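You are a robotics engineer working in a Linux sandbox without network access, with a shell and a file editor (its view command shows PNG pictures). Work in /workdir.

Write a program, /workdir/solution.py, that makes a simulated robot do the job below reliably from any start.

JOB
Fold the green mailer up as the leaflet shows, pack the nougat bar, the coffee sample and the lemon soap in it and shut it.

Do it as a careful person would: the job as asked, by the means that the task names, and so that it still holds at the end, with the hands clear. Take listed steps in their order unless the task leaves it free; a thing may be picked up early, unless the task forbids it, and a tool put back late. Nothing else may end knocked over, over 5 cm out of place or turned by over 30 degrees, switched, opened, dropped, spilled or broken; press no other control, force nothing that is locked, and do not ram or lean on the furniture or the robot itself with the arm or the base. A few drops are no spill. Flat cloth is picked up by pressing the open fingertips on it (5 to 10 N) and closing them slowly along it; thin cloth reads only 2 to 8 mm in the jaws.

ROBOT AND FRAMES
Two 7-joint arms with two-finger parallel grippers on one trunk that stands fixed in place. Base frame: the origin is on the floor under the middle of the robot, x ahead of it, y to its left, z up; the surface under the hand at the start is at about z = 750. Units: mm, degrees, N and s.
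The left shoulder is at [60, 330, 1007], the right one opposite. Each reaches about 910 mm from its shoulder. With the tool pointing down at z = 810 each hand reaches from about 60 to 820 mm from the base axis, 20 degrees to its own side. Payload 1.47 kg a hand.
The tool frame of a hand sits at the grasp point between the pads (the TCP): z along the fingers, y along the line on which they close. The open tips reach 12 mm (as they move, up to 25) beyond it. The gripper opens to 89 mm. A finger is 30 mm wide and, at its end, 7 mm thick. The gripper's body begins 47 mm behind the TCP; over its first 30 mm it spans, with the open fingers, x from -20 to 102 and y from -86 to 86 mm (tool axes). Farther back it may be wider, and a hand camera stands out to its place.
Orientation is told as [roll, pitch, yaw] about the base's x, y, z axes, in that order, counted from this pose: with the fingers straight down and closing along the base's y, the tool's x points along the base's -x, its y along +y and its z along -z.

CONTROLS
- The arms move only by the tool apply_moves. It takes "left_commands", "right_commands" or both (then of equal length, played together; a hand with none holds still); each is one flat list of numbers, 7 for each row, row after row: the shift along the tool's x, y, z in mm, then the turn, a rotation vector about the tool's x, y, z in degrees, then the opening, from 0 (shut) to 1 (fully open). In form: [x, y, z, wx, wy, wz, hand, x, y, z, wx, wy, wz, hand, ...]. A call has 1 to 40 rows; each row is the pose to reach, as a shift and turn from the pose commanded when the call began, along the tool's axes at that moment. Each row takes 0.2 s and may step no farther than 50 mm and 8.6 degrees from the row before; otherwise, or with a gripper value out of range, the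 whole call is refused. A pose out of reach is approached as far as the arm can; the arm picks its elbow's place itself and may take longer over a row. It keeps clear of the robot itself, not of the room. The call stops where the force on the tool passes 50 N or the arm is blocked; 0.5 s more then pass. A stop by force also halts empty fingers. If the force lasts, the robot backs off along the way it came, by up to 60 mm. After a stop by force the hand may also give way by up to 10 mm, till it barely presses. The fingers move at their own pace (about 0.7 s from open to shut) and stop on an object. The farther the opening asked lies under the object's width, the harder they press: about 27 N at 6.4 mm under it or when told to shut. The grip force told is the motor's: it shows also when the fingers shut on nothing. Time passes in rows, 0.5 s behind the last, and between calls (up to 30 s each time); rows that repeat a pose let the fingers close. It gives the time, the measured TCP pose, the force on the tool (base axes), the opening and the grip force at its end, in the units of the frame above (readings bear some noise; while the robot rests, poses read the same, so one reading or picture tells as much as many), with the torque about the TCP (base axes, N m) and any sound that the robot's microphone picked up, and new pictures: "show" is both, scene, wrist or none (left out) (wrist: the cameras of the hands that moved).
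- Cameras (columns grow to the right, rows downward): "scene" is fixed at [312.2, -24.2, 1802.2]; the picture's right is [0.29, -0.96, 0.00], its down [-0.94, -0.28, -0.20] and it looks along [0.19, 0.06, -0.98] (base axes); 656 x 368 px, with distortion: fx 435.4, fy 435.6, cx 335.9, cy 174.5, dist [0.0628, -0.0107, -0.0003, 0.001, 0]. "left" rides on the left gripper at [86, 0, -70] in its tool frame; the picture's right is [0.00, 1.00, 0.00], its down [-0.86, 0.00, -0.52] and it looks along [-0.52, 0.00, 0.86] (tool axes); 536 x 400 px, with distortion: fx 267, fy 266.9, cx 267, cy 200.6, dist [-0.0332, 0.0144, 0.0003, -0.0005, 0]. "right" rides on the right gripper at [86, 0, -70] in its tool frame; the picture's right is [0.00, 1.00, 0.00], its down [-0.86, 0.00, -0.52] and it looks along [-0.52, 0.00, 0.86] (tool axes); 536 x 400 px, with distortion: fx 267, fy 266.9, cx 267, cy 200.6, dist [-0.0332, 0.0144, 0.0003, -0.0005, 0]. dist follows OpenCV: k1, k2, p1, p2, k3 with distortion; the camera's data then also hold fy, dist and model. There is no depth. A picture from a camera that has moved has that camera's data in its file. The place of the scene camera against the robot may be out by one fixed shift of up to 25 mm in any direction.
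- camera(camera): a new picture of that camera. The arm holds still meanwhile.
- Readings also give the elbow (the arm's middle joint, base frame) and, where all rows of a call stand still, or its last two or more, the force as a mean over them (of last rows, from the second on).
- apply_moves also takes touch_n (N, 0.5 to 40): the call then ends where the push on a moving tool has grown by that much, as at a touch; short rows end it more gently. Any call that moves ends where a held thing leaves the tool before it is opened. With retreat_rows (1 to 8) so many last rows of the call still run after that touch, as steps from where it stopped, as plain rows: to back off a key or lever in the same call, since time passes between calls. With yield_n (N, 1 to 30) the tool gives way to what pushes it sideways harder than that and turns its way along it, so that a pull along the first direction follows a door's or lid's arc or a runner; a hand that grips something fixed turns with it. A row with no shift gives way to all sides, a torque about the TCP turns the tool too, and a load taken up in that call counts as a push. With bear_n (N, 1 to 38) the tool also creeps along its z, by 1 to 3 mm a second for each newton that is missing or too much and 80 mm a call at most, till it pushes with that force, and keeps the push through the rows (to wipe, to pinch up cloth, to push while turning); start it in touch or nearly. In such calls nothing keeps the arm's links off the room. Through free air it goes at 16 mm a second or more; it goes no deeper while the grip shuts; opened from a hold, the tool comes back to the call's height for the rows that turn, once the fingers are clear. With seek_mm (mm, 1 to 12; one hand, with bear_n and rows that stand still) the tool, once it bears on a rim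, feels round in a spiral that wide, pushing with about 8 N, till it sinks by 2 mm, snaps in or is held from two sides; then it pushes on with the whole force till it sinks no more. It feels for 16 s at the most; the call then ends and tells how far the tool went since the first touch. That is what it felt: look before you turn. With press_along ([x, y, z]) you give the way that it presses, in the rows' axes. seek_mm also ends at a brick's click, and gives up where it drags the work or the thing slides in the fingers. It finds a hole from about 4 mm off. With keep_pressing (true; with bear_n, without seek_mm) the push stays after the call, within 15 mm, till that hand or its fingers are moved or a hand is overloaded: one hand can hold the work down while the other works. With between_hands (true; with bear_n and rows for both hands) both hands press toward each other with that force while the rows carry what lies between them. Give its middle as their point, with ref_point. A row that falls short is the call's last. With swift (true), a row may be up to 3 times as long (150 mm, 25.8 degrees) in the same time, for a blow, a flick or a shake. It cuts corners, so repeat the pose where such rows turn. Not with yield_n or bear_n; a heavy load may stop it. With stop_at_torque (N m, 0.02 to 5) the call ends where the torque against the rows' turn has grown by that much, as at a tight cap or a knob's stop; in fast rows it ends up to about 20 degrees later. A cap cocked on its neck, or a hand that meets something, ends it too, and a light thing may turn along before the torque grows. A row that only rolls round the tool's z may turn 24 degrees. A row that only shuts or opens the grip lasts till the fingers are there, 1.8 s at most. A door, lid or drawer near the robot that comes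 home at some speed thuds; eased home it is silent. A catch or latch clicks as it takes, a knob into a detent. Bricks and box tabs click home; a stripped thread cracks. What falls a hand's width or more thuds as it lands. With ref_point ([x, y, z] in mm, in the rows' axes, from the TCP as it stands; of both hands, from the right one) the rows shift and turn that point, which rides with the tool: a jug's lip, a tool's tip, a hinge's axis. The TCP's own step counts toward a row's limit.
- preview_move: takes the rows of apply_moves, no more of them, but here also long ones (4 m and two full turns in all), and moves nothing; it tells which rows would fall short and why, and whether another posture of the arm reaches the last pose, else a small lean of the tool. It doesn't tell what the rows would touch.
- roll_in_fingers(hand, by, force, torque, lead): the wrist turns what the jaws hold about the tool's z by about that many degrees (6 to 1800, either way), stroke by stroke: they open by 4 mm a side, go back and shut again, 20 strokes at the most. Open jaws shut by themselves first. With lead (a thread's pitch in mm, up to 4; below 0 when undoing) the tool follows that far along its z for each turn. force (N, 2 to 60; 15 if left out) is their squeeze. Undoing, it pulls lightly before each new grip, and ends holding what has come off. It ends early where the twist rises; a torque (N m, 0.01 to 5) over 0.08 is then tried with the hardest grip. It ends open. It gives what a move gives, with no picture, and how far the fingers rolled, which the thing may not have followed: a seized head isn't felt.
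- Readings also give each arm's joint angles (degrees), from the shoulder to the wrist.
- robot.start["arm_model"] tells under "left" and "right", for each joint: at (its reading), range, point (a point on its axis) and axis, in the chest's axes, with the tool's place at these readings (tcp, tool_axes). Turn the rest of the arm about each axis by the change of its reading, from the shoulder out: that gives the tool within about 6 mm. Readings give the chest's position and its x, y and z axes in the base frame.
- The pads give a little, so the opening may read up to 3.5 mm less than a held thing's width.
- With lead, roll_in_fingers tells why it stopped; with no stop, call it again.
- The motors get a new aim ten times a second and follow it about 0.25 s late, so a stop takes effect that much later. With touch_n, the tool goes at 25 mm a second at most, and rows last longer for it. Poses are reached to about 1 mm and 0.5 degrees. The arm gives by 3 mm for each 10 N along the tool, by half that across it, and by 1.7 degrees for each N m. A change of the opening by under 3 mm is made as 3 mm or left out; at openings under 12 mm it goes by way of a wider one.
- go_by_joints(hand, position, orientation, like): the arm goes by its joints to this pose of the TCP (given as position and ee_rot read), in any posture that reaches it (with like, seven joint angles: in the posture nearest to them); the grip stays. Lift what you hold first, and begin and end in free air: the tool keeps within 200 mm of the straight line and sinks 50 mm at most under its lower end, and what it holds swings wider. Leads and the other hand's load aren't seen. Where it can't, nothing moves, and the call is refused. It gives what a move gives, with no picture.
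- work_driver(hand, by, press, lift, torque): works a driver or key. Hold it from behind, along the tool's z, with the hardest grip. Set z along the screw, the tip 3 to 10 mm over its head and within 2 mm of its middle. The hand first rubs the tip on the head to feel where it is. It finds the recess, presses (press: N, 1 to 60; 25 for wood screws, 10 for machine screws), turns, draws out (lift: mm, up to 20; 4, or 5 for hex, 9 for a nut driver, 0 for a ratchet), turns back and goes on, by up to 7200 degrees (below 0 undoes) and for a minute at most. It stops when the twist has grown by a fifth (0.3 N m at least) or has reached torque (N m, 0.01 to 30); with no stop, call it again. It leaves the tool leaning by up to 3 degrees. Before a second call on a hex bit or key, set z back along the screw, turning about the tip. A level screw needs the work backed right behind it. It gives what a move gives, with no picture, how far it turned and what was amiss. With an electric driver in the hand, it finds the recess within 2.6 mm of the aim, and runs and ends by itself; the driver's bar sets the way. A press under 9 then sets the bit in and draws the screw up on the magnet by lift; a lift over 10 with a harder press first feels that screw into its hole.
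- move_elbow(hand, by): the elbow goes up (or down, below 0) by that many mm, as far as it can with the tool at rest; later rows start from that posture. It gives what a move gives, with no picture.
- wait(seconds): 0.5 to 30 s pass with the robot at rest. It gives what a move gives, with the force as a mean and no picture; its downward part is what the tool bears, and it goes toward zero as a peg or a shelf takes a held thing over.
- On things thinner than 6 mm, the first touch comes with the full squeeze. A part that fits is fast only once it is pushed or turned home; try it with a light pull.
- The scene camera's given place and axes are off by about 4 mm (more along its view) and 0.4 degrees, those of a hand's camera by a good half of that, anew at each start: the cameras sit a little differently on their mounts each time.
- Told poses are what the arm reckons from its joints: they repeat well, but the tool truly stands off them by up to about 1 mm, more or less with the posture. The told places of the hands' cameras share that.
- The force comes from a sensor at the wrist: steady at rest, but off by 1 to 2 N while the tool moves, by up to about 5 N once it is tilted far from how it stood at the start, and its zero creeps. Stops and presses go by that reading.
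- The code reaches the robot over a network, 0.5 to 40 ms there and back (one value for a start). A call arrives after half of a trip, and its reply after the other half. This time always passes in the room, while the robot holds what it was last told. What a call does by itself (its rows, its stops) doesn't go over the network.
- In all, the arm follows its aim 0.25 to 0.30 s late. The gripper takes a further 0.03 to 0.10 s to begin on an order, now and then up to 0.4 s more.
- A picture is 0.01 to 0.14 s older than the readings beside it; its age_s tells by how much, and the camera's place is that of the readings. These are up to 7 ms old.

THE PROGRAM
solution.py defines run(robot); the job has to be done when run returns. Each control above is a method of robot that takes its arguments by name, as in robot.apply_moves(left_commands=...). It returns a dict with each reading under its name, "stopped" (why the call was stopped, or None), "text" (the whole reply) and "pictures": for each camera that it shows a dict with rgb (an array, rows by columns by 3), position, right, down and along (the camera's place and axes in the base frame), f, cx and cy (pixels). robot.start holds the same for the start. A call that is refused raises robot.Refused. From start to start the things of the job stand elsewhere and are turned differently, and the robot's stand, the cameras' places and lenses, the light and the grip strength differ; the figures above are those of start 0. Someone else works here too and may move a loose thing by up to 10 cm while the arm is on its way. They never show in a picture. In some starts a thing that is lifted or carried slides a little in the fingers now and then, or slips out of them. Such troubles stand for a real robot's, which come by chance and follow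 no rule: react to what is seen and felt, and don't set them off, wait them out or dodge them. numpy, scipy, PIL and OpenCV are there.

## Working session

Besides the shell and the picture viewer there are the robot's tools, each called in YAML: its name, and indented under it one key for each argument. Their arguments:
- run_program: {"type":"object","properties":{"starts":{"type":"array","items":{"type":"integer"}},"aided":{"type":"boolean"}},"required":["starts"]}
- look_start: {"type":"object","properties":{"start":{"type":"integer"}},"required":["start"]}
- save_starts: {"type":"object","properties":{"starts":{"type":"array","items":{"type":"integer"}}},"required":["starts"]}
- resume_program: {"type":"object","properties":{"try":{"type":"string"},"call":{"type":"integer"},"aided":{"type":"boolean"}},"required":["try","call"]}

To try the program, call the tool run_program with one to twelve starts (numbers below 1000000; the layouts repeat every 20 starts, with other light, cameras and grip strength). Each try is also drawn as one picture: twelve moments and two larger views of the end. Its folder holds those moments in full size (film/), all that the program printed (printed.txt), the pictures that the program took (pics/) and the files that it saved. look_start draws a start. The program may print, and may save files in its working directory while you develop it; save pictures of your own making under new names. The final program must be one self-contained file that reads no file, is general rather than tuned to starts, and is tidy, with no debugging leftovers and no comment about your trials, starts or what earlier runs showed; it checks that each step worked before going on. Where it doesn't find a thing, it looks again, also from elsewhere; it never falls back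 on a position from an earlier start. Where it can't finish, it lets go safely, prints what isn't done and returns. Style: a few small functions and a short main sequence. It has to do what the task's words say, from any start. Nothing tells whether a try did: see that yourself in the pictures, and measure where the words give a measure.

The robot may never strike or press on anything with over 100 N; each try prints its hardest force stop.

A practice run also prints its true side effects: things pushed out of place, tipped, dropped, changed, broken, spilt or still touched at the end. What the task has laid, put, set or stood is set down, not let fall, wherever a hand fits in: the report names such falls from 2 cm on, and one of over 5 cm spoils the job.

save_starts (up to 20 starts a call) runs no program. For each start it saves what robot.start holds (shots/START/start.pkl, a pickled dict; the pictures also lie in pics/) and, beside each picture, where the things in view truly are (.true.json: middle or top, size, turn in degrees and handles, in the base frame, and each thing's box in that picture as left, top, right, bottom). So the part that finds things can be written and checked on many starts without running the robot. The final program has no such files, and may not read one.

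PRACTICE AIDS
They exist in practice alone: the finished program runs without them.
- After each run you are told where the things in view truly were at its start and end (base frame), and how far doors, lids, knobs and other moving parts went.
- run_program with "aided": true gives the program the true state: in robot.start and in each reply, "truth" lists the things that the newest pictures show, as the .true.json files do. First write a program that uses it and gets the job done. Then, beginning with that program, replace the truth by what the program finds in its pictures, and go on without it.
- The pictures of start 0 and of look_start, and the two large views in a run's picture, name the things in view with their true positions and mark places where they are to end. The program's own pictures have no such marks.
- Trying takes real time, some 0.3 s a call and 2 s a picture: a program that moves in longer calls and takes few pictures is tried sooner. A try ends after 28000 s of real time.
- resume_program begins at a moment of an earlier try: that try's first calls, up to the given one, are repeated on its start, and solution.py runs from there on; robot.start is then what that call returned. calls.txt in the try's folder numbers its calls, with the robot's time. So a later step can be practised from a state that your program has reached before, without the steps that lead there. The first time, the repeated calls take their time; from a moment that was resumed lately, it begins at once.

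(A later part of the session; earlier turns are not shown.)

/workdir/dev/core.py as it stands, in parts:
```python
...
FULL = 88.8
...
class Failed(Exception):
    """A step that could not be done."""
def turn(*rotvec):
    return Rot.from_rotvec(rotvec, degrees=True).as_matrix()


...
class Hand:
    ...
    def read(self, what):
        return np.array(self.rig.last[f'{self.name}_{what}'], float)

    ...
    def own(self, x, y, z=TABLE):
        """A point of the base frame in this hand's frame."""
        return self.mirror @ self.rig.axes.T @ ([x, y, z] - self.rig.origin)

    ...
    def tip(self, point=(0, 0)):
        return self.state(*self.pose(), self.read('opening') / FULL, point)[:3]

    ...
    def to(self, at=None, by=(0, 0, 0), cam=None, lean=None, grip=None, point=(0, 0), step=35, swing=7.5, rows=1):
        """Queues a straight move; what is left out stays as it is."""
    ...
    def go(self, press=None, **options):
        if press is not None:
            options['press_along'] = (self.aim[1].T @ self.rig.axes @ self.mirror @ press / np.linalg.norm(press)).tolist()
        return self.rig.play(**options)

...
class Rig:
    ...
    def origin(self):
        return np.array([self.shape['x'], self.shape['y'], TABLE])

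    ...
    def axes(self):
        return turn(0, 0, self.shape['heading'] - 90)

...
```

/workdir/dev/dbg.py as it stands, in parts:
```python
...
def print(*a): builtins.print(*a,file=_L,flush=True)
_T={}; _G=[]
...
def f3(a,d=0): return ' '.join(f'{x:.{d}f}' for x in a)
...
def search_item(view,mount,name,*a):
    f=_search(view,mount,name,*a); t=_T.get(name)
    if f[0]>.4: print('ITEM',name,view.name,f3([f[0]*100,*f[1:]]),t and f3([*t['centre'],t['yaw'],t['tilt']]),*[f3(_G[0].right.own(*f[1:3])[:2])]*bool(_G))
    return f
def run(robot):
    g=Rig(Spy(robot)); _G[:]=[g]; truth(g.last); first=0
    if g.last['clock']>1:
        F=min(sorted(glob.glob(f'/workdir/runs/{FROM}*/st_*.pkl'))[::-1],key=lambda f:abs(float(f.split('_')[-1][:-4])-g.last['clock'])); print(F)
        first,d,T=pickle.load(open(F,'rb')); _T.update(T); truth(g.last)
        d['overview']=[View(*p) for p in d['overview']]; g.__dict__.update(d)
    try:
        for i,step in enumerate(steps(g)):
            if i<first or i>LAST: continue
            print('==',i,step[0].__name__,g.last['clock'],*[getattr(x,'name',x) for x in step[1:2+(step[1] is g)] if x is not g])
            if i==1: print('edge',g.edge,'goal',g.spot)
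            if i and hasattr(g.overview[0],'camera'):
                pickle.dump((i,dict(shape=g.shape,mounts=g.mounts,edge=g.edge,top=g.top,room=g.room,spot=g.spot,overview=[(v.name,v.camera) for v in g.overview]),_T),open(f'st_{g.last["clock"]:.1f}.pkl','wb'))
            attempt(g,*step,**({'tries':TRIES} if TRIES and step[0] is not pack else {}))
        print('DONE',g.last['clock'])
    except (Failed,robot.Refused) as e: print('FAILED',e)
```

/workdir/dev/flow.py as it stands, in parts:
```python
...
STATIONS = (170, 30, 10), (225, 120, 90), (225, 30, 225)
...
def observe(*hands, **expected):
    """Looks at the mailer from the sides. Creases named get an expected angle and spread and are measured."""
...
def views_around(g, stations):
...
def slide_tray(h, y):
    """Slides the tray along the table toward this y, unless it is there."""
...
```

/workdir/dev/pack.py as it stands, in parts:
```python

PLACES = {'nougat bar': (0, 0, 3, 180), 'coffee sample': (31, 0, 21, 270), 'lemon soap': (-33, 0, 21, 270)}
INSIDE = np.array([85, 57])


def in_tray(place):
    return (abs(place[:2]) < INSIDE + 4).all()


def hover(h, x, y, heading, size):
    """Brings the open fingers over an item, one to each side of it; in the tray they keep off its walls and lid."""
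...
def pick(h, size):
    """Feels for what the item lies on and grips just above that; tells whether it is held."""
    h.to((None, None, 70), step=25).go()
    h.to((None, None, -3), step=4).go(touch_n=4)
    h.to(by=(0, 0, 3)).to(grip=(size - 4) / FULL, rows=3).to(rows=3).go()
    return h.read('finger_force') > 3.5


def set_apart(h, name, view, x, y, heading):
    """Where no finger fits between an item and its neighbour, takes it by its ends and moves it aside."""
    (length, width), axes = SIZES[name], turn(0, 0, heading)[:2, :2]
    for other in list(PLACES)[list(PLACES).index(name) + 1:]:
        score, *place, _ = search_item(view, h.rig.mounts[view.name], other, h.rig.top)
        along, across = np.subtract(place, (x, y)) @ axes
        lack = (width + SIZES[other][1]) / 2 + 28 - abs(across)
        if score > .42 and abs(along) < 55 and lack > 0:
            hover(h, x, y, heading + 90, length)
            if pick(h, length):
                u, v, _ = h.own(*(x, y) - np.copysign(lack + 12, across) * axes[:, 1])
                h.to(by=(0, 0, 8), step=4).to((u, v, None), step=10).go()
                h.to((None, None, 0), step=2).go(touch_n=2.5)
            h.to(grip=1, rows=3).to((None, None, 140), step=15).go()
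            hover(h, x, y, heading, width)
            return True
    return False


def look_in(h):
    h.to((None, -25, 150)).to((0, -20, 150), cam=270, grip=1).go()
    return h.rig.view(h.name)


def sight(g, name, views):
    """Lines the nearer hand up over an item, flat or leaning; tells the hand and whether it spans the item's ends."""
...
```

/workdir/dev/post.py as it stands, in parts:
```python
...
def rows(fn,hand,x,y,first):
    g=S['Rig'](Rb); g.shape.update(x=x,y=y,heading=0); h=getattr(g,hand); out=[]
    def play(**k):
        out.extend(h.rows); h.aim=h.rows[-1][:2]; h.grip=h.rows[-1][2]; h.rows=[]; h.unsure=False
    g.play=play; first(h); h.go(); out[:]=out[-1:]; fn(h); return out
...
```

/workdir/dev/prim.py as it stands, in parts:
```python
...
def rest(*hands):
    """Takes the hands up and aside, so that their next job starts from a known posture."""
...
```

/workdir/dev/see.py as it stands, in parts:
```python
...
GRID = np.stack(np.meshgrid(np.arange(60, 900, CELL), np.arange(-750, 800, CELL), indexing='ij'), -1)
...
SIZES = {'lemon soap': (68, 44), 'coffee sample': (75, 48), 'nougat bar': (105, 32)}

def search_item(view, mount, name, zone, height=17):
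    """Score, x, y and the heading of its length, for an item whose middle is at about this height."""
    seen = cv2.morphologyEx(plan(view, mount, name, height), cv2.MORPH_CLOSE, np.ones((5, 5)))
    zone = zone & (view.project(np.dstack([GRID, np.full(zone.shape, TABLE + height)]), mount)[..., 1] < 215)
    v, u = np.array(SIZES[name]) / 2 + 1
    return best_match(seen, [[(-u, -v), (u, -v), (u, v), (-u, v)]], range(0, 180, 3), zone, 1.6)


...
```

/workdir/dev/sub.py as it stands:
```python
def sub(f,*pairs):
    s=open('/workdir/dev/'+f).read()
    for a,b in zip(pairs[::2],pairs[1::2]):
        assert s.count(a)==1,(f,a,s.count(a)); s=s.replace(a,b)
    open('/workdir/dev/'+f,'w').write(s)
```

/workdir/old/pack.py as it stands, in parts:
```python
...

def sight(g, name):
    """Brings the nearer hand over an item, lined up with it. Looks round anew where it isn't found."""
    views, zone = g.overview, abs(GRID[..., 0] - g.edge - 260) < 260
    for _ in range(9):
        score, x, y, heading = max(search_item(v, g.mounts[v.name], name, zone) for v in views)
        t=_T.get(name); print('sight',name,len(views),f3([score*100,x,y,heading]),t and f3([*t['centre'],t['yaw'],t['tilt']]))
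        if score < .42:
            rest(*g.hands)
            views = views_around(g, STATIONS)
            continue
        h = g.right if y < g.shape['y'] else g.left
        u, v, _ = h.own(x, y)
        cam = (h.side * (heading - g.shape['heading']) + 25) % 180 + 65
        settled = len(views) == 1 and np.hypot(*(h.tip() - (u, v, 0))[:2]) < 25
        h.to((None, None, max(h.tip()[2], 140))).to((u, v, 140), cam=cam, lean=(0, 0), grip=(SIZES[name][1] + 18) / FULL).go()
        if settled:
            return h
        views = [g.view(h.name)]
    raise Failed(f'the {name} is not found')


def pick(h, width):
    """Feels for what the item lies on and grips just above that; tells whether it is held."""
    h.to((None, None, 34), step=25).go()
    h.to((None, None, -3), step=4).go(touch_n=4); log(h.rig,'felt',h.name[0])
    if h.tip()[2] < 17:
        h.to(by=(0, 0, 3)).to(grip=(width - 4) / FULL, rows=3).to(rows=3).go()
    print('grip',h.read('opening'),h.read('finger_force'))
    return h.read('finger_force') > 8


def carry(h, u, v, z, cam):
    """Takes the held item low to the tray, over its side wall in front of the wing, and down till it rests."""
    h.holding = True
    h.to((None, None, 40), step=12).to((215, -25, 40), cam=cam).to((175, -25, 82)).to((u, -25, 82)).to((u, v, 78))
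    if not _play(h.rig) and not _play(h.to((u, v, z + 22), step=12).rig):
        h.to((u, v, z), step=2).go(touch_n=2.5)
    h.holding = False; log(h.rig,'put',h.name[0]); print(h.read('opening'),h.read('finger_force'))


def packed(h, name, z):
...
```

resume_program:
  try: "085_start108"
  call: 279
  aided: true

```text
start 108: the program ran to its end; ended at 1660 s after 416 calls; force stops 1, the hardest at 54 N; side effects: nougat bar was let fall 2 cm into its place; picture: runs/090_start108/film.png
truly, at the start (base frame, mm): green mailer middle [415.0, 31.0, 751.0], turned -76.0 degrees; nougat bar middle [558.0, 364.0, 767.0], turned 176.0 degrees; green mailer inside top [419.0, 32.0, 753.0], turned -76.0 degrees; coffee sample middle [626.0, -290.0, 767.0], turned 152.0 degrees; lemon soap middle [589.0, -374.0, 767.0], turned 161.0 degrees; green mailer left outer wall middle [386.0, 150.0, 751.0], turned to -0.0 degrees (shut 90.0, open 0.0); green mailer left front ear middle [303.0, 123.0, 751.0], turned to -0.0 degrees (shut 90.0, open 0.0); green mailer left wall top middle [378.0, 181.0, 751.0], turned to 0.0 degrees (shut 90.0, open 0.0); green mailer front wall middle [330.0, 10.0, 751.0], turned to 0.0 degrees (shut 90.0, open 0.0); green mailer left back ear middle [471.0, 165.0, 751.0], turned to 0.0 degrees (shut 90.0, open 0.0); green mailer left inner wall middle [370.0, 212.0, 751.0], turned to 0.0 degrees (shut 90.0, open 0.0); green mailer back wall middle [501.0, 52.0, 751.0], turned to -0.0 degrees (shut 90.0, open 0.0); green mailer right inner wall middle [460.0, -150.0, 751.0], turned to 0.0 degrees (shut 90.0, open 0.0); green mailer right wall top middle [453.0, -119.0, 751.0], turned to 0.0 degrees (shut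 90.0, open 0.0); green mailer right outer wall middle [445.0, -88.0, 751.0], turned to -0.0 degrees (shut 90.0, open 0.0); green mailer right front ear middle [359.0, -103.0, 751.0], turned to -0.0 degrees (shut 90.0, open 0.0)
truly, at the end (base frame, mm): green mailer middle [403.0, -7.0, 751.0], turned -91.0 degrees; nougat bar middle [403.0, -5.0, 762.0], turned 90.0 degrees; green mailer inside top [407.0, -7.0, 753.0], turned -91.0 degrees; coffee sample middle [395.0, -82.0, 777.0], turned -1.0 degrees; lemon soap middle [591.0, -373.0, 767.0], turned 161.0 degrees; green mailer right lid wing middle [477.0, -88.0, 870.0], turned to 96.6 degrees (shut 90.0, open 0.0); green mailer left lid wing middle [480.0, 71.0, 870.0], turned to 96.5 degrees (shut 90.0, open 0.0); green mailer right wall top middle [402.0, -97.0, 810.0], turned to 85.6 degrees (shut 90.0, open 0.0); green mailer tuck flap middle [516.0, -9.0, 926.0], turned to 62.7 degrees (shut 90.0, open 0.0); green mailer left wall top middle [405.0, 83.0, 810.0], turned to 87.1 degrees (shut 90.0, open 0.0); green mailer right outer wall middle [402.0, -101.0, 781.0], turned to 89.5 degrees (shut 90.0, open 0.0); green mailer right inner wall middle [402.0, -94.0, 782.0], turned to 93.7 degrees (shut 90.0, open 0.0); green mailer left outer wall middle [405.0, 86.0, 781.0], turned to 89.5 degrees (shut 90.0, open 0.0); green mailer left inner wall middle [405.0, 79.0, 781.0], turned to 92.2 degrees (shut 90.0, open 0.0); left sample board middle [559.0, 364.0, 754.0], turned 173.0 degrees; green mailer lid middle [495.0, -9.0, 857.0], turned to -34.4 degrees (shut 90.0, open 0.0)
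truly, parts that move: green mailer left outer wall turns from 90 (shut) to 0 (open) degrees: -0 at the start, -0 to 89.5 on the way, 89.5 at the end; green mailer left front ear turns from 90 (shut) to 0 (open) degrees: -0 at the start, -0 to 89.5 on the way, 89.5 at the end; green mailer left wall top turns from 90 (shut) to 0 (open) degrees: 0 at the start, 0 to 87.2 on the way, 87.1 at the end; green mailer front wall turns from 90 (shut) to 0 (open) degrees: 0 at the start, 0 to 89.8 on the way, 89.7 at the end; green mailer left back ear turns from 90 (shut) to 0 (open) degrees: 0 at the start, 0 to 89.5 on the way, 89.5 at the end; green mailer left inner wall turns from 90 (shut) to 0 (open) degrees: 0 at the start, 0 to 92.8 on the way, 92.2 at the end; green mailer back wall turns from 90 (shut) to 0 (open) degrees: -0 at the start, -0 to 89.6 on the way, 89.6 at the end; green mailer right inner wall turns from 90 (shut) to 0 (open) degrees: 0 at the start, 0 to 93.7 on the way, 93.7 at the end
```

```bash
cd /workdir; dev/Q | sed 's/nougat bar/N/; s/coffee sample/C/; s/lemon soap/L/; s/ITEM//' | head -90
```

```text
== 9 pack 699.6 N
 N left 92 558 363 177 558 364 767 176 0 -365 157
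 N left 86 564 354 174 558 364 767 176 0 -356 163
 N left 52 537 366 177 558 364 767 176 0 -368 136
 N left 57 525 351 177 558 364 767 176 0 -353 124
 N left 87 555 363 174 558 364 767 176 0 -365 154
 N left 74 564 363 174 558 364 767 176 0 -365 163
carry           727s |l 323.6 107.9 40.6 F 0.1 -0.2 0.0 | lfe=90 !!STOP:row 7 (left hand): the held thing left the tool; the comma
The N is not in its place yet.
 N left 93 555 360 171 556 360 767 172 0 -362 154
 N left 78 555 351 174 556 360 767 172 0 -353 154
 N left 91 555 360 171 556 360 767 172 0 -362 154
 N left 74 567 357 174 556 360 767 172 0 -359 166
DROPPED N 85 at 64 -14 48 yaw 90.0 tilt 49
 N left 41 399 69 72 386 62 798 90 49 -71 -1
The N is not in its place yet.
hold_wall       775s |l 77.8 -0.6 70.1 F -1.3 0.7 4.8 op38.3/16 | !!STOP:row 14 (left hand): the force on the tool passed its limi
pack: stopped in row 14 (left hand): the force on the tool passed its limit at 54 N (the readings are from after the stop); the co
 N left 92 558 363 177 389 58 796 90 44 -365 157
 N left 86 564 354 174 389 58 796 90 44 -356 163
 N left 52 537 366 177 389 58 796 90 44 -368 136
 N left 57 525 351 177 389 58 796 90 44 -353 124
 N right 43 375 51 111 389 58 796 90 44 -52 -26
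 N right 47 393 36 114 389 58 796 90 44 -37 -8
 N right 42 399 63 72 389 58 796 90 44 -64 -2
 N right 73 393 69 69 389 58 796 90 44 -70 -8
 N left 55 396 93 87 389 58 796 90 44 -94 -5
 N left 76 390 69 81 389 58 796 90 44 -70 -11
 N left 94 402 0 90 400 2 762 90 0 -1 1
== 10 pack 876.9 C
 C right 80 624 -291 150 626 -290 767 152 0 289 224
 C right 73 621 -282 156 626 -290 767 152 0 280 221
 C right 88 624 -291 156 626 -290 767 152 0 289 224
 C right 77 615 -285 147 626 -290 767 152 0 283 215
 L right 78 591 -378 162 589 -374 767 161 0 376 191
DROPPED C 62 at 66 -9 40 yaw -1.0 tilt 67
 C right 64 387 -72 0 392 -67 790 -1 67 71 -14
The C is not in its place yet.
pack: the wall is not in the fingers
 C right 80 624 -291 150 395 -82 777 -1 90 289 228
 C right 73 621 -282 156 395 -82 777 -1 90 280 225
 C left 47 399 -66 51 395 -82 777 -1 90 67 0
 C left 41 540 510 159 395 -82 777 -1 90 -511 133
 C left 48 399 -66 48 395 -82 777 -1 90 67 0
pack: the C is not found
 C right 80 624 -291 150 395 -82 777 -1 90 289 228
 C right 73 621 -282 156 395 -82 777 -1 90 280 225
 C left 41 384 -90 48 395 -82 777 -1 90 91 -14
 C left 45 399 -66 51 395 -82 777 -1 90 67 0
 C right 40 408 -102 159 395 -82 777 -1 90 103 10
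 C left 41 384 -87 45 395 -82 777 -1 90 88 -15
 C left 44 408 -57 39 395 -82 777 -1 90 58 9
 C right 47 402 -102 21 395 -82 777 -1 90 103 4
 C right 45 270 -144 99 395 -82 777 -1 90 147 -128
 C left 44 375 -96 45 395 -82 777 -1 90 98 -23
 C left 49 396 -69 51 395 -82 777 -1 90 70 -3
pack: the C is not found
 C right 80 624 -291 150 395 -82 777 -1 90 289 228
 C right 73 621 -282 156 395 -82 777 -1 90 280 225
 C left 40 399 -66 51 395 -82 777 -1 90 67 0
 C left 41 396 -69 51 395 -82 777 -1 90 70 -3
 C left 42 396 -69 51 395 -82 777 -1 90 70 -3
pack: the C is not found
FAILED the C is not found
```

```bash
cd /workdir/dev; python3 - <<'E'
old=open('pack_v1.txt').read(); new=open('pack.py').read()
def cut(s,a,b): return s[s.index('def '+a):s.index('def '+b)]
s='''

PLACES = {'nougat bar': (0, 0, 3, 180), 'coffee sample': (31, 0, 21, 270), 'lemon soap': (-33, 0, 21, 270)}
INSIDE = np.array([85, 57])


'''+cut(old,'hover','pick')+cut(new,'pick','set_apart')+cut(old,'set_apart','sight')+'''def sight(g, name):
    """Brings the nearer hand over an item, lined up with it. Looks round anew where it isn't found."""
    views = g.overview
    for _ in range(9):
        score, x, y, heading = max(search_item(v, g.mounts[v.name], name, g.top) for v in views)
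        if score < .42:
            rest(*g.hands)
            views = views_around(g, STATIONS)
            rest(*g.hands)
            continue
        h = g.right if y < g.shape['y'] else g.left
        settled = len(views) == 1 and np.hypot(*(h.tip() - h.own(x, y))[:2]) < 25
        hover(h, x, y, heading, SIZES[name][1])
        if settled and not set_apart(h, name, views[0], x, y, heading):
            return h
        views = [g.view(h.name)]
    raise Failed(f'the {name} is not found')


def set_down(h, name, **attitude):
    """Runs the queued rows with the item in the fingers and lowers it onto its place, unless it slips out before."""
    u, v, z, _ = PLACES[name]
    h.holding = True
    if not h.to((h.side * u, v, 78), **attitude).to((None, None, 55), step=12).go():
        h.to((None, None, z), step=2.5).go(touch_n=2.5)
    h.holding = False


def fetch(g, name):
    """Takes the item low to the tray and over its side wall, in front of the wing; gives the hand that did it."""
    h, (u, _, _, cam) = sight(g, name), PLACES[name]
    lane = -15 if cam == 180 else -3
    if pick(h, SIZES[name][1]):
        h.to((None, None, 40), step=12).to((215, lane, 40), cam=cam).to((175, lane, 82)).to((h.side * u, lane, 82))
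        set_down(h, name)
    return h


def retake(h, name, u, v):
    """Lifts an item that fell into the tray. One at the wall is taken by its ends and tipped, so that it lies flat."""
    (length, width), cam = SIZES[name], PLACES[name][3]
    ends = cam == 270 and u > 48
    size, cam = (length, 180) if ends else (width, cam)
    opening = min(FULL, size + 18)
    room = INSIDE - abs(turn(0, 0, cam)[:2, :2]) @ (18, opening / 2 + 8)
    h.to((120, -20, 150), cam=cam).to((*np.clip((u, v), -room, room), 140), grip=opening / FULL).go()
    if pick(h, size):
        set_down(h.to((None, None, 78), step=12), name, lean=(30 * ends, 0))


def look_in(h, name):
    """Looks into the tray from above; tells how clearly the item shows there, its u and v, and how far it is askew."""
    g, (_, _, z, cam) = h.rig, PLACES[name]
    h.to((None, -25, 150), lean=(0, 0)).to((0, -20, 150), cam=270, grip=1).go()
    view, inside = g.view(h.name), (abs((GRID - g.origin[:2]) @ g.axes[:2, :2]) < INSIDE).all(2)
    score, x, y, heading = max(search_item(view, g.mounts[h.name], name, inside, height) for height in (z + 14, 48))
    return score, *g.right.own(x, y)[:2], (heading - g.shape['heading'] - cam) % 180 - 90


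def pack(g, name):
    """Goes on till the item is seen at its place, clear of where the wings and the tuck flap come down."""
    h = g.right
    for _ in range(5):
        score, u, v, askew = look_in(h, name)
        rest(*g.hands)
        if score > .42 and (abs(np.subtract((u, v), PLACES[name][:2])) < 14).all() and abs(askew) < 20:
            return
        if score > .2:
            h = g.right if u > 0 else g.left
            retake(h, name, abs(u), v)
        else:
            h = fetch(g, name)
        lost, beside = h.read('finger_force') < 3.5, 35 < h.tip()[0] < 200
        h.to(grip=min(1, h.grip + .11), rows=3).to((None, None, 90), step=15).to((None, None, 150)).go()
        if lost:
            print(f'The {name} is out of the fingers too soon.')
        if lost and beside:
            observe(*g.hands)
            slide_tray(g.left if h is g.right else g.right, g.shape['y'] + 100 * h.side)
    raise Failed(f'the {name} is not at its place in the tray')
'''
open('pack.py','w').write(s)
E
cat > e21.py <<'E'

# ---- experiment: drop items on their way
DROP=%s
_fetch=fetch
def fetch(g, name):
    if not DROP.get(name): return _fetch(g,name)
    h, (u, _, _, cam) = sight(g, name), PLACES[name]; u*=h.side
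    lane=-15 if cam<225 else -3
    if not pick(h, SIZES[name][1]): return h
    h.holding = True
    slipped=h.to((None, None, 40), step=12).to((215, lane, 40), cam=cam).to((175, lane, 82)).go(); h.holding=False
    if slipped: return h
    at=DROP[name].pop(0)
    h.to((at+70,lane,82)).to((at,lane,82),step=35.01); k=len(h.rows); h.to((max(u,at-45),lane,82),step=35.01,rows=2)
    h.rows=h.rows[:k]+[(p,R,gr+.1) for p,R,gr in h.rows[k:]]; h.go()
    h.to(rows=3).go(); h.rig.view(h.name); h.rig.view('scene'); t=_T[name]
    print('DROPPED',name,at,'at',f3(h.own(*t['centre'])),'yaw',t['yaw'],'tilt',t['tilt'])
    return h
E
python3 - <<'E'
from sub import sub
sub('dbg.py',"    if f[0]>.4: print('ITEM',name,view.name,f3([f[0]*100,*f[1:]]),t and f3([*t['centre'],t['yaw'],t['tilt']]),*[f3(_G[0].right.own(*f[1:3])[:2])]*bool(_G))",
"    own=_G[0].right.own\n    if f[0]>(.1 if len(a)>1 else .4) and not any(view is v for v in _G[0].overview): print('ITEM'+('in' if len(a)>1 else ''),name[0],view.name[0],f3([f[0]*100,*own(*f[1:3])[:2],f[3]]),'|',t and f3([*own(*t['centre']),t['yaw'],t['tilt']]))")
E
./D 085_start108 "{'nougat bar':[115],'coffee sample':[62],'lemon soap':[50]}"
```

```text
(no output)
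```

resume_program:
  try: "085_start108"
  call: 279
  aided: true

```text
start 108: the program ran to its end; ended at 1775 s after 456 calls; force stops 0; side effects: sample coffee was dropped, not set down; coffee sample was let fall 5 cm into its place; picture: runs/091_start108/film.png
truly, at the start (base frame, mm): green mailer middle [415.0, 31.0, 751.0], turned -76.0 degrees; nougat bar middle [558.0, 364.0, 767.0], turned 176.0 degrees; green mailer inside top [419.0, 32.0, 753.0], turned -76.0 degrees; coffee sample middle [626.0, -290.0, 767.0], turned 152.0 degrees; lemon soap middle [589.0, -374.0, 767.0], turned 161.0 degrees; green mailer left outer wall middle [386.0, 150.0, 751.0], turned to -0.0 degrees (shut 90.0, open 0.0); green mailer left front ear middle [303.0, 123.0, 751.0], turned to -0.0 degrees (shut 90.0, open 0.0); green mailer left wall top middle [378.0, 181.0, 751.0], turned to 0.0 degrees (shut 90.0, open 0.0); green mailer front wall middle [330.0, 10.0, 751.0], turned to 0.0 degrees (shut 90.0, open 0.0); green mailer left back ear middle [471.0, 165.0, 751.0], turned to 0.0 degrees (shut 90.0, open 0.0); green mailer left inner wall middle [370.0, 212.0, 751.0], turned to 0.0 degrees (shut 90.0, open 0.0); green mailer back wall middle [501.0, 52.0, 751.0], turned to -0.0 degrees (shut 90.0, open 0.0); green mailer right inner wall middle [460.0, -150.0, 751.0], turned to 0.0 degrees (shut 90.0, open 0.0); green mailer right wall top middle [453.0, -119.0, 751.0], turned to 0.0 degrees (shut 90.0, open 0.0); green mailer right outer wall middle [445.0, -88.0, 751.0], turned to -0.0 degrees (shut 90.0, open 0.0); green mailer right front ear middle [359.0, -103.0, 751.0], turned to -0.0 degrees (shut 90.0, open 0.0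)
truly, at the end (base frame, mm): green mailer middle [403.0, 150.0, 751.0], turned -88.0 degrees; nougat bar middle [406.0, 169.0, 762.0], turned 91.0 degrees; green mailer inside top [407.0, 150.0, 753.0], turned -88.0 degrees; coffee sample middle [393.0, 91.0, 762.0], turned 2.0 degrees; lemon soap middle [590.0, -374.0, 767.0], turned 161.0 degrees; green mailer left lid wing middle [478.0, 233.0, 869.0], turned to 96.5 degrees (shut 90.0, open 0.0); green mailer tuck flap middle [519.0, 155.0, 925.0], turned to 62.6 degrees (shut 90.0, open 0.0); green mailer left wall top middle [400.0, 240.0, 810.0], turned to 81.4 degrees (shut 90.0, open 0.0); green mailer left outer wall middle [400.0, 244.0, 781.0], turned to 89.6 degrees (shut 90.0, open 0.0); green mailer lid middle [497.0, 154.0, 856.0], turned to -35.4 degrees (shut 90.0, open 0.0); green mailer left inner wall middle [400.0, 237.0, 782.0], turned to 97.8 degrees (shut 90.0, open 0.0); left sample board middle [559.0, 364.0, 754.0], turned 173.0 degrees; right sample board middle [608.0, -331.0, 754.0], turned 156.0 degrees; green mailer back wall middle [463.0, 152.0, 781.0], turned to 89.3 degrees (shut 90.0, open 0.0); green mailer right lid wing middle [483.0, 72.0, 869.0], turned to 91.8 degrees (shut 90.0, open 0.0); green mailer front wall middle [344.0, 148.0, 780.0], turned to 90.1 degrees (shut 90.0, open 0.0)
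truly, parts that move: green mailer left outer wall turns from 90 (shut) to 0 (open) degrees: -0 at the start, -0 to 90 on the way, 89.6 at the end; green mailer left front ear turns from 90 (shut) to 0 (open) degrees: -0 at the start, -0 to 89.6 on the way, 89.5 at the end; green mailer left wall top turns from 90 (shut) to 0 (open) degrees: 0 at the start, 0 to 86.5 on the way, 81.4 at the end; green mailer front wall turns from 90 (shut) to 0 (open) degrees: 0 at the start, 0 to 90.1 on the way, 90.1 at the end; green mailer left back ear turns from 90 (shut) to 0 (open) degrees: 0 at the start, 0 to 89.6 on the way, 89.5 at the end; green mailer left inner wall turns from 90 (shut) to 0 (open) degrees: 0 at the start, 0 to 97.8 on the way, 97.8 at the end; green mailer back wall turns from 90 (shut) to 0 (open) degrees: -0 at the start, -0 to 89.6 on the way, 89.3 at the end; green mailer right inner wall turns from 90 (shut) to 0 (open) degrees: 0 at the start, 0 to 94 on the way, 94 at the end
```

```bash
cd /workdir; dev/Q | head -90
```

```text
== 9 pack 699.6 nougat bar
ITEM n l 86 -365 154 174 | -366 157 17 176 0
DROPPED nougat bar 115 at 126 -17 42 yaw 90.0 tilt 43
The nougat bar is out of the fingers too soon.
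ITEM n l 87 -229 -14 90 | -231 -16 9 90 0
ITEM n l 82 -229 -14 90 | -231 -16 9 90 0
ITEM n l 86 -229 -17 90 | -231 -16 9 90 0
ITEM n l 86 -229 -17 90 | -231 -16 9 90 0
ITEMin n l 89 -1 -1 90 | -4 0 12 90 0
ITEMin n l 74 5 -16 84 | -4 0 12 90 0
== 10 pack 870.8 coffee sample
ITEM c r 85 189 223 156 | 188 225 17 152 0
ITEM l r 79 273 190 156 | 272 188 17 161 0
DROPPED coffee sample 62 at 66 -16 39 yaw 0.0 tilt 62
The coffee sample is out of the fingers too soon.
ITEMin c r 59 71 -10 0 | 66 -16 39 0 62
ITEMin c r 60 65 -16 0 | 66 -16 39 0 62
The coffee sample is out of the fingers too soon.
ITEMin c r 58 70 -12 0 | 65 -16 39 0 62
ITEMin c r 66 64 -15 0 | 65 -16 39 0 62
The coffee sample is out of the fingers too soon.
ITEMin c r 50 69 -5 21 | 62 -12 33 0 45
ITEMin c r 50 66 -11 21 | 62 -12 33 0 45
The coffee sample is out of the fingers too soon.
ITEMin c r 48 67 -10 21 | 60 -13 29 0 38
ITEMin c r 45 58 -16 9 | 60 -13 29 0 38
The coffee sample is out of the fingers too soon.
pack: the coffee sample is not at its place in the tray
ITEMin c r 64 53 -12 0 | 59 -12 12 2 0
ITEMin c r 52 53 -18 171 | 59 -12 12 2 0
The coffee sample is out of the fingers too soon.
ITEMin c r 63 53 -12 0 | 59 -12 12 2 0
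ITEMin c r 52 50 -18 171 | 59 -12 12 2 0
The coffee sample is out of the fingers too soon.
ITEMin c r 63 56 -18 171 | 59 -12 12 2 0
ITEMin c r 53 52 -30 9 | 59 -12 12 2 0
The coffee sample is out of the fingers too soon.
ITEMin c r 64 53 -12 0 | 59 -12 12 2 0
ITEMin c r 53 53 -18 171 | 59 -12 12 2 0
The coffee sample is out of the fingers too soon.
ITEMin c r 63 56 -12 0 | 59 -12 12 2 0
ITEMin c r 52 52 -30 9 | 59 -12 12 2 0
The coffee sample is out of the fingers too soon.
pack: the coffee sample is not at its place in the tray
ITEMin c r 65 56 -12 0 | 59 -12 12 2 0
ITEMin c r 54 53 -30 9 | 59 -12 12 2 0
The coffee sample is out of the fingers too soon.
ITEMin c r 63 50 -15 9 | 59 -11 12 2 0
ITEMin c r 53 52 -30 9 | 59 -11 12 2 0
The coffee sample is out of the fingers too soon.
ITEMin c r 62 53 -18 171 | 59 -11 12 2 0
ITEMin c r 54 53 -24 171 | 59 -11 12 2 0
The coffee sample is out of the fingers too soon.
ITEMin c r 63 53 -12 0 | 59 -12 12 2 0
ITEMin c r 53 47 -33 0 | 59 -12 12 2 0
The coffee sample is out of the fingers too soon.
ITEMin c r 64 53 -12 0 | 59 -12 12 2 0
ITEMin c r 54 47 -33 0 | 59 -12 12 2 0
The coffee sample is out of the fingers too soon.
pack: the coffee sample is not at its place in the tray
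ITEMin c r 63 54 -12 0 | 59 -12 12 2 0
ITEMin c r 54 44 -33 0 | 59 -12 12 2 0
The coffee sample is out of the fingers too soon.
ITEMin c r 64 53 -12 0 | 58 -12 12 2 0
ITEMin c r 53 50 -18 171 | 58 -12 12 2 0
The coffee sample is out of the fingers too soon.
ITEMin c r 64 51 -18 9 | 59 -12 12 2 0
ITEMin c r 52 47 -33 0 | 59 -12 12 2 0
The coffee sample is out of the fingers too soon.
ITEMin c r 63 57 -12 0 | 59 -12 12 2 0
ITEMin c r 53 47 -33 0 | 59 -12 12 2 0
The coffee sample is out of the fingers too soon.
ITEMin c r 63 50 -15 9 | 58 -12 12 2 0
ITEMin c r 53 53 -21 171 | 58 -12 12 2 0
The coffee sample is out of the fingers too soon.
pack: the coffee sample is not at its place in the tray
FAILED the coffee sample is not at its place in the tray
```

```bash
cd /workdir/dev; python3 - <<'E'
s=open('pack.py').read()
i=s.index('def set_down'); j=s.index('def look_in')
s=s[:i]+'''def set_down(h, name):
    """Runs the queued rows with the item in the fingers and lowers it onto its place, unless it slips out before."""
    u, v, z, cam = PLACES[name]
    h.holding = True
    if not h.to((0, -17, 82)).to(cam=cam).to((h.side * u, v, 78)).to((None, None, 55), step=12).go():
        h.to((None, None, z), step=2.5).go(touch_n=2.5)
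    h.holding = False


def fetch(g, name):
    """Takes the item low to the tray and lengthwise over its side wall, in front of the wing; gives the hand used."""
    h = sight(g, name)
    if pick(h, SIZES[name][1]):
        set_down(h.to((None, None, 40), step=12).to((215, -17, 40), cam=180).to((175, -17, 82)), name)
    return h


def retake(h, name, u, v, askew):
    """Lifts an item that fell into the tray, with the fingers off the walls, and sets it down anew."""
    width = SIZES[name][1]
    cam = 180 if u > 45 else np.clip((PLACES[name][3] + h.side * askew - 135) % 180 + 135, 165, 285)
    room = INSIDE - abs(turn(0, 0, cam)[:2, :2]) @ (18, width / 2 + 17)
    h.to((120, -20, 150), cam=cam).to((*np.clip((u, v), -room, room), 140), grip=(width + 20) / FULL).go()
    if pick(h, width):
        set_down(h.to((None, None, 82), step=12), name)


'''+s[j:]
s=s.replace('retake(h, name, abs(u), v)','retake(h, name, abs(u), v, askew)').replace('h.to((None, -25, 150), lean=(0, 0))','h.to((None, -25, 150))')
open('pack.py','w').write(s)
from sub import sub
sub('see.py','height=17)','height=21)')
sub('e21.py','lane=-15 if cam<225 else -3','lane=-17; cam=180; u=0')
sub('dbg.py',"if TRIES and step[0] is not pack else","if TRIES else")
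E
sed -i 's#dev/M $1 ${3:-99};#dev/M $1 ${3:-99} 1;#' D
./D 085_start108 "{'nougat bar':[55],'coffee sample':[66],'lemon soap':[55]}"
```

```text
(no output)
```

resume_program:
  try: "085_start108"
  call: 279
  aided: true

```text
start 108: the program ran to its end; ended at 933 s after 99 calls; force stops 0; side effects: sample coffee was dropped, not set down; nougat bar was let fall 4 cm into its place; coffee sample was let fall 6 cm into its place; picture: runs/092_start108/film.png
truly, at the start (base frame, mm): green mailer middle [415.0, 31.0, 751.0], turned -76.0 degrees; nougat bar middle [558.0, 364.0, 767.0], turned 176.0 degrees; green mailer inside top [419.0, 32.0, 753.0], turned -76.0 degrees; coffee sample middle [626.0, -290.0, 767.0], turned 152.0 degrees; lemon soap middle [589.0, -374.0, 767.0], turned 161.0 degrees; green mailer left outer wall middle [386.0, 150.0, 751.0], turned to -0.0 degrees (shut 90.0, open 0.0); green mailer left front ear middle [303.0, 123.0, 751.0], turned to -0.0 degrees (shut 90.0, open 0.0); green mailer left wall top middle [378.0, 181.0, 751.0], turned to 0.0 degrees (shut 90.0, open 0.0); green mailer front wall middle [330.0, 10.0, 751.0], turned to 0.0 degrees (shut 90.0, open 0.0); green mailer left back ear middle [471.0, 165.0, 751.0], turned to 0.0 degrees (shut 90.0, open 0.0); green mailer left inner wall middle [370.0, 212.0, 751.0], turned to 0.0 degrees (shut 90.0, open 0.0); green mailer back wall middle [501.0, 52.0, 751.0], turned to -0.0 degrees (shut 90.0, open 0.0); green mailer right inner wall middle [460.0, -150.0, 751.0], turned to 0.0 degrees (shut 90.0, open 0.0); green mailer right wall top middle [453.0, -119.0, 751.0], turned to 0.0 degrees (shut 90.0, open 0.0); green mailer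 right outer wall middle [445.0, -88.0, 751.0], turned to -0.0 degrees (shut 90.0, open 0.0); green mailer right front ear middle [359.0, -103.0, 751.0], turned to -0.0 degrees (shut 90.0, open 0.0)
truly, at the end (base frame, mm): green mailer middle [401.0, -2.0, 751.0], turned -90.0 degrees; nougat bar middle [400.0, 3.0, 762.0], turned 90.0 degrees; green mailer inside top [405.0, -2.0, 753.0], turned -90.0 degrees; coffee sample middle [353.0, -28.0, 777.0], turned -90.0 degrees; lemon soap middle [590.0, -374.0, 767.0], turned 161.0 degrees; green mailer right lid wing middle [477.0, -82.0, 870.0], turned to 96.6 degrees (shut 90.0, open 0.0); green mailer left lid wing middle [477.0, 78.0, 870.0], turned to 96.6 degrees (shut 90.0, open 0.0); green mailer right wall top middle [401.0, -92.0, 810.0], turned to 87.3 degrees (shut 90.0, open 0.0); green mailer left wall top middle [402.0, 89.0, 810.0], turned to 86.4 degrees (shut 90.0, open 0.0); green mailer tuck flap middle [515.0, -2.0, 926.0], turned to 62.8 degrees (shut 90.0, open 0.0); green mailer right outer wall middle [401.0, -95.0, 781.0], turned to 89.5 degrees (shut 90.0, open 0.0); green mailer left outer wall middle [402.0, 92.0, 781.0], turned to 89.5 degrees (shut 90.0, open 0.0); green mailer right inner wall middle [401.0, -88.0, 781.0], turned to 92.0 degrees (shut 90.0, open 0.0); green mailer left inner wall middle [402.0, 85.0, 781.0], turned to 92.8 degrees (shut 90.0, open 0.0); left sample board middle [559.0, 364.0, 754.0], turned 173.0 degrees; green mailer left front ear middle [369.0, 89.0, 779.0], turned to 89.5 degrees (shut 90.0, open 0.0)
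truly, parts that move: green mailer left outer wall turns from 90 (shut) to 0 (open) degrees: -0 at the start, -0 to 89.5 on the way, 89.5 at the end; green mailer left front ear turns from 90 (shut) to 0 (open) degrees: -0 at the start, -0 to 89.5 on the way, 89.5 at the end; green mailer left wall top turns from 90 (shut) to 0 (open) degrees: 0 at the start, 0 to 86.5 on the way, 86.4 at the end; green mailer front wall turns from 90 (shut) to 0 (open) degrees: 0 at the start, 0 to 90 on the way, 90 at the end; green mailer left back ear turns from 90 (shut) to 0 (open) degrees: 0 at the start, 0 to 89.5 on the way, 89.5 at the end; green mailer left inner wall turns from 90 (shut) to 0 (open) degrees: 0 at the start, 0 to 92.8 on the way, 92.8 at the end; green mailer back wall turns from 90 (shut) to 0 (open) degrees: -0 at the start, -0 to 89.6 on the way, 89.6 at the end; green mailer right inner wall turns from 90 (shut) to 0 (open) degrees: 0 at the start, 0 to 92 on the way, 92 at the end
```

```bash
cd /workdir; dev/Q | head -90
```

```text
== 9 pack 699.6 nougat bar
ITEM n l 89 -365 157 174 | -366 157 17 176 0
DROPPED nougat bar 55 at 46 -15 41 yaw 90.0 tilt 37
The nougat bar is out of the fingers too soon.
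ITEMin n l 44 -47 -1 69 | -46 -15 41 90 37
ITEMin n l 79 -53 -13 69 | -46 -15 41 90 37
ITEMin n l 94 -2 -1 90 | -5 -0 12 90 0
ITEMin n l 72 1 -16 84 | -5 -0 12 90 0
== 10 pack 790.1 coffee sample
ITEM c r 86 289 227 156 | 288 226 17 152 0
ITEM l r 89 373 188 159 | 372 189 17 161 0
DROPPED coffee sample 66 at 26 -47 27 yaw -90.0 tilt 90
The coffee sample is out of the fingers too soon.
ITEMin c r 39 28 -43 69 | 26 -47 27 -90 90
ITEMin c r 35 25 -55 81 | 26 -47 27 -90 90
The coffee sample is out of the fingers too soon.
ITEMin c r 40 28 -40 111 | 26 -47 27 -90 90
ITEMin c r 34 25 -55 81 | 26 -47 27 -90 90
The coffee sample is out of the fingers too soon.
ITEMin c r 38 28 -43 111 | 26 -47 27 -90 90
ITEMin c r 37 25 -55 81 | 26 -47 27 -90 90
The coffee sample is out of the fingers too soon.
ITEMin c r 38 28 -43 111 | 26 -47 27 -90 90
ITEMin c r 37 25 -55 81 | 26 -47 27 -90 90
The coffee sample is out of the fingers too soon.
pack: the coffee sample is not at its place in the tray
FAILED the coffee sample is not at its place in the tray
```

```bash
cd /workdir/dev; python3 - <<'E'
s=open('pack.py').read()
i=s.index('def set_down'); j=s.index('def look_in')
s=s[:i]+'''def set_down(h, name, by_ends=False):
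    """Runs the queued rows with the item in the fingers and lowers it onto its place, unless it slips out before.

    An item held by its ends may be on its edge; it is tipped so that it comes to lie flat.
    """
    u, v, z, cam = PLACES[name]
    h.holding = True
    h.to((0, LANE, 82)).to(cam=cam - 90 * by_ends).to((h.side * u, v, 78), lean=(30 * by_ends, 0))
    if not h.to((None, None, 55), step=12).go():
        h.to((None, None, z), step=2.5).go(touch_n=2.5)
    h.holding = False


def fetch(g, name):
    """Takes the item low to the tray and lengthwise over its side wall, in front of the wing; gives the hand used."""
    h = sight(g, name)
    if pick(h, SIZES[name][1]):
        set_down(h.to((None, None, 40), step=12).to((215, LANE, 40), cam=180).to((175, LANE, 82)), name)
    return h


def retake(h, name, u, v, askew):
    """Lifts an item that fell into the tray, with the fingers closing along the nearest wall, and sets it down anew."""
    length, width = SIZES[name]
    by_ends = bool(length < FULL - 10 and abs(v) > 27)
    lined_up = np.clip((PLACES[name][3] + h.side * askew - 135) % 180 + 135, 165, 285)
    size, cam = (length, 270) if by_ends else (width, 180 if u > 45 else lined_up)
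    room = INSIDE - abs(turn(0, 0, cam)[:2, :2]) @ (18, size / 2 + 17)
    h.to((120, -20, 150), cam=cam).to((*np.clip((u, v), -room, room), 140), grip=min(1, (size + 20) / FULL)).go()
    if pick(h, size):
        set_down(h.to((None, None, 82), step=12), name, by_ends)


'''+s[j:]
s=s.replace('h.to((None, -25, 150)).to((0, -20','h.to((None, -25, 150), lean=(0, 0)).to((0, -20')
s=s.replace("""(0, 0, 3, 180), 'coffee sample': (31, 0, 21, 270), 'lemon soap': (-33, 0, 21, 270)}
INSIDE = np.array([85, 57])""","""(0, -6, 3, 180), 'coffee sample': (31, -2, 21, 270), 'lemon soap': (-33, -2, 21, 270)}
INSIDE = np.array([85, 57])
LANE = -11""")
open('pack.py','w').write(s)
from sub import sub
sub('e21.py','lane=-17','lane=LANE')
E
./D 092_start108 "{'coffee sample':[66],'lemon soap':[55]}"; ./C 092; sed -n '1,3p;$p' ../runs/092*/calls.txt; ls ../runs/092*/st_*
```

```text
092_start108 pack:279 pack:313
1 4.9 s go_by_joints
2 8.4 s go_by_joints
3 11.2 s apply_moves
378 933.5 s go_by_joints
../runs/092_start108/st_699.6.pkl
../runs/092_start108/st_790.1.pkl
```

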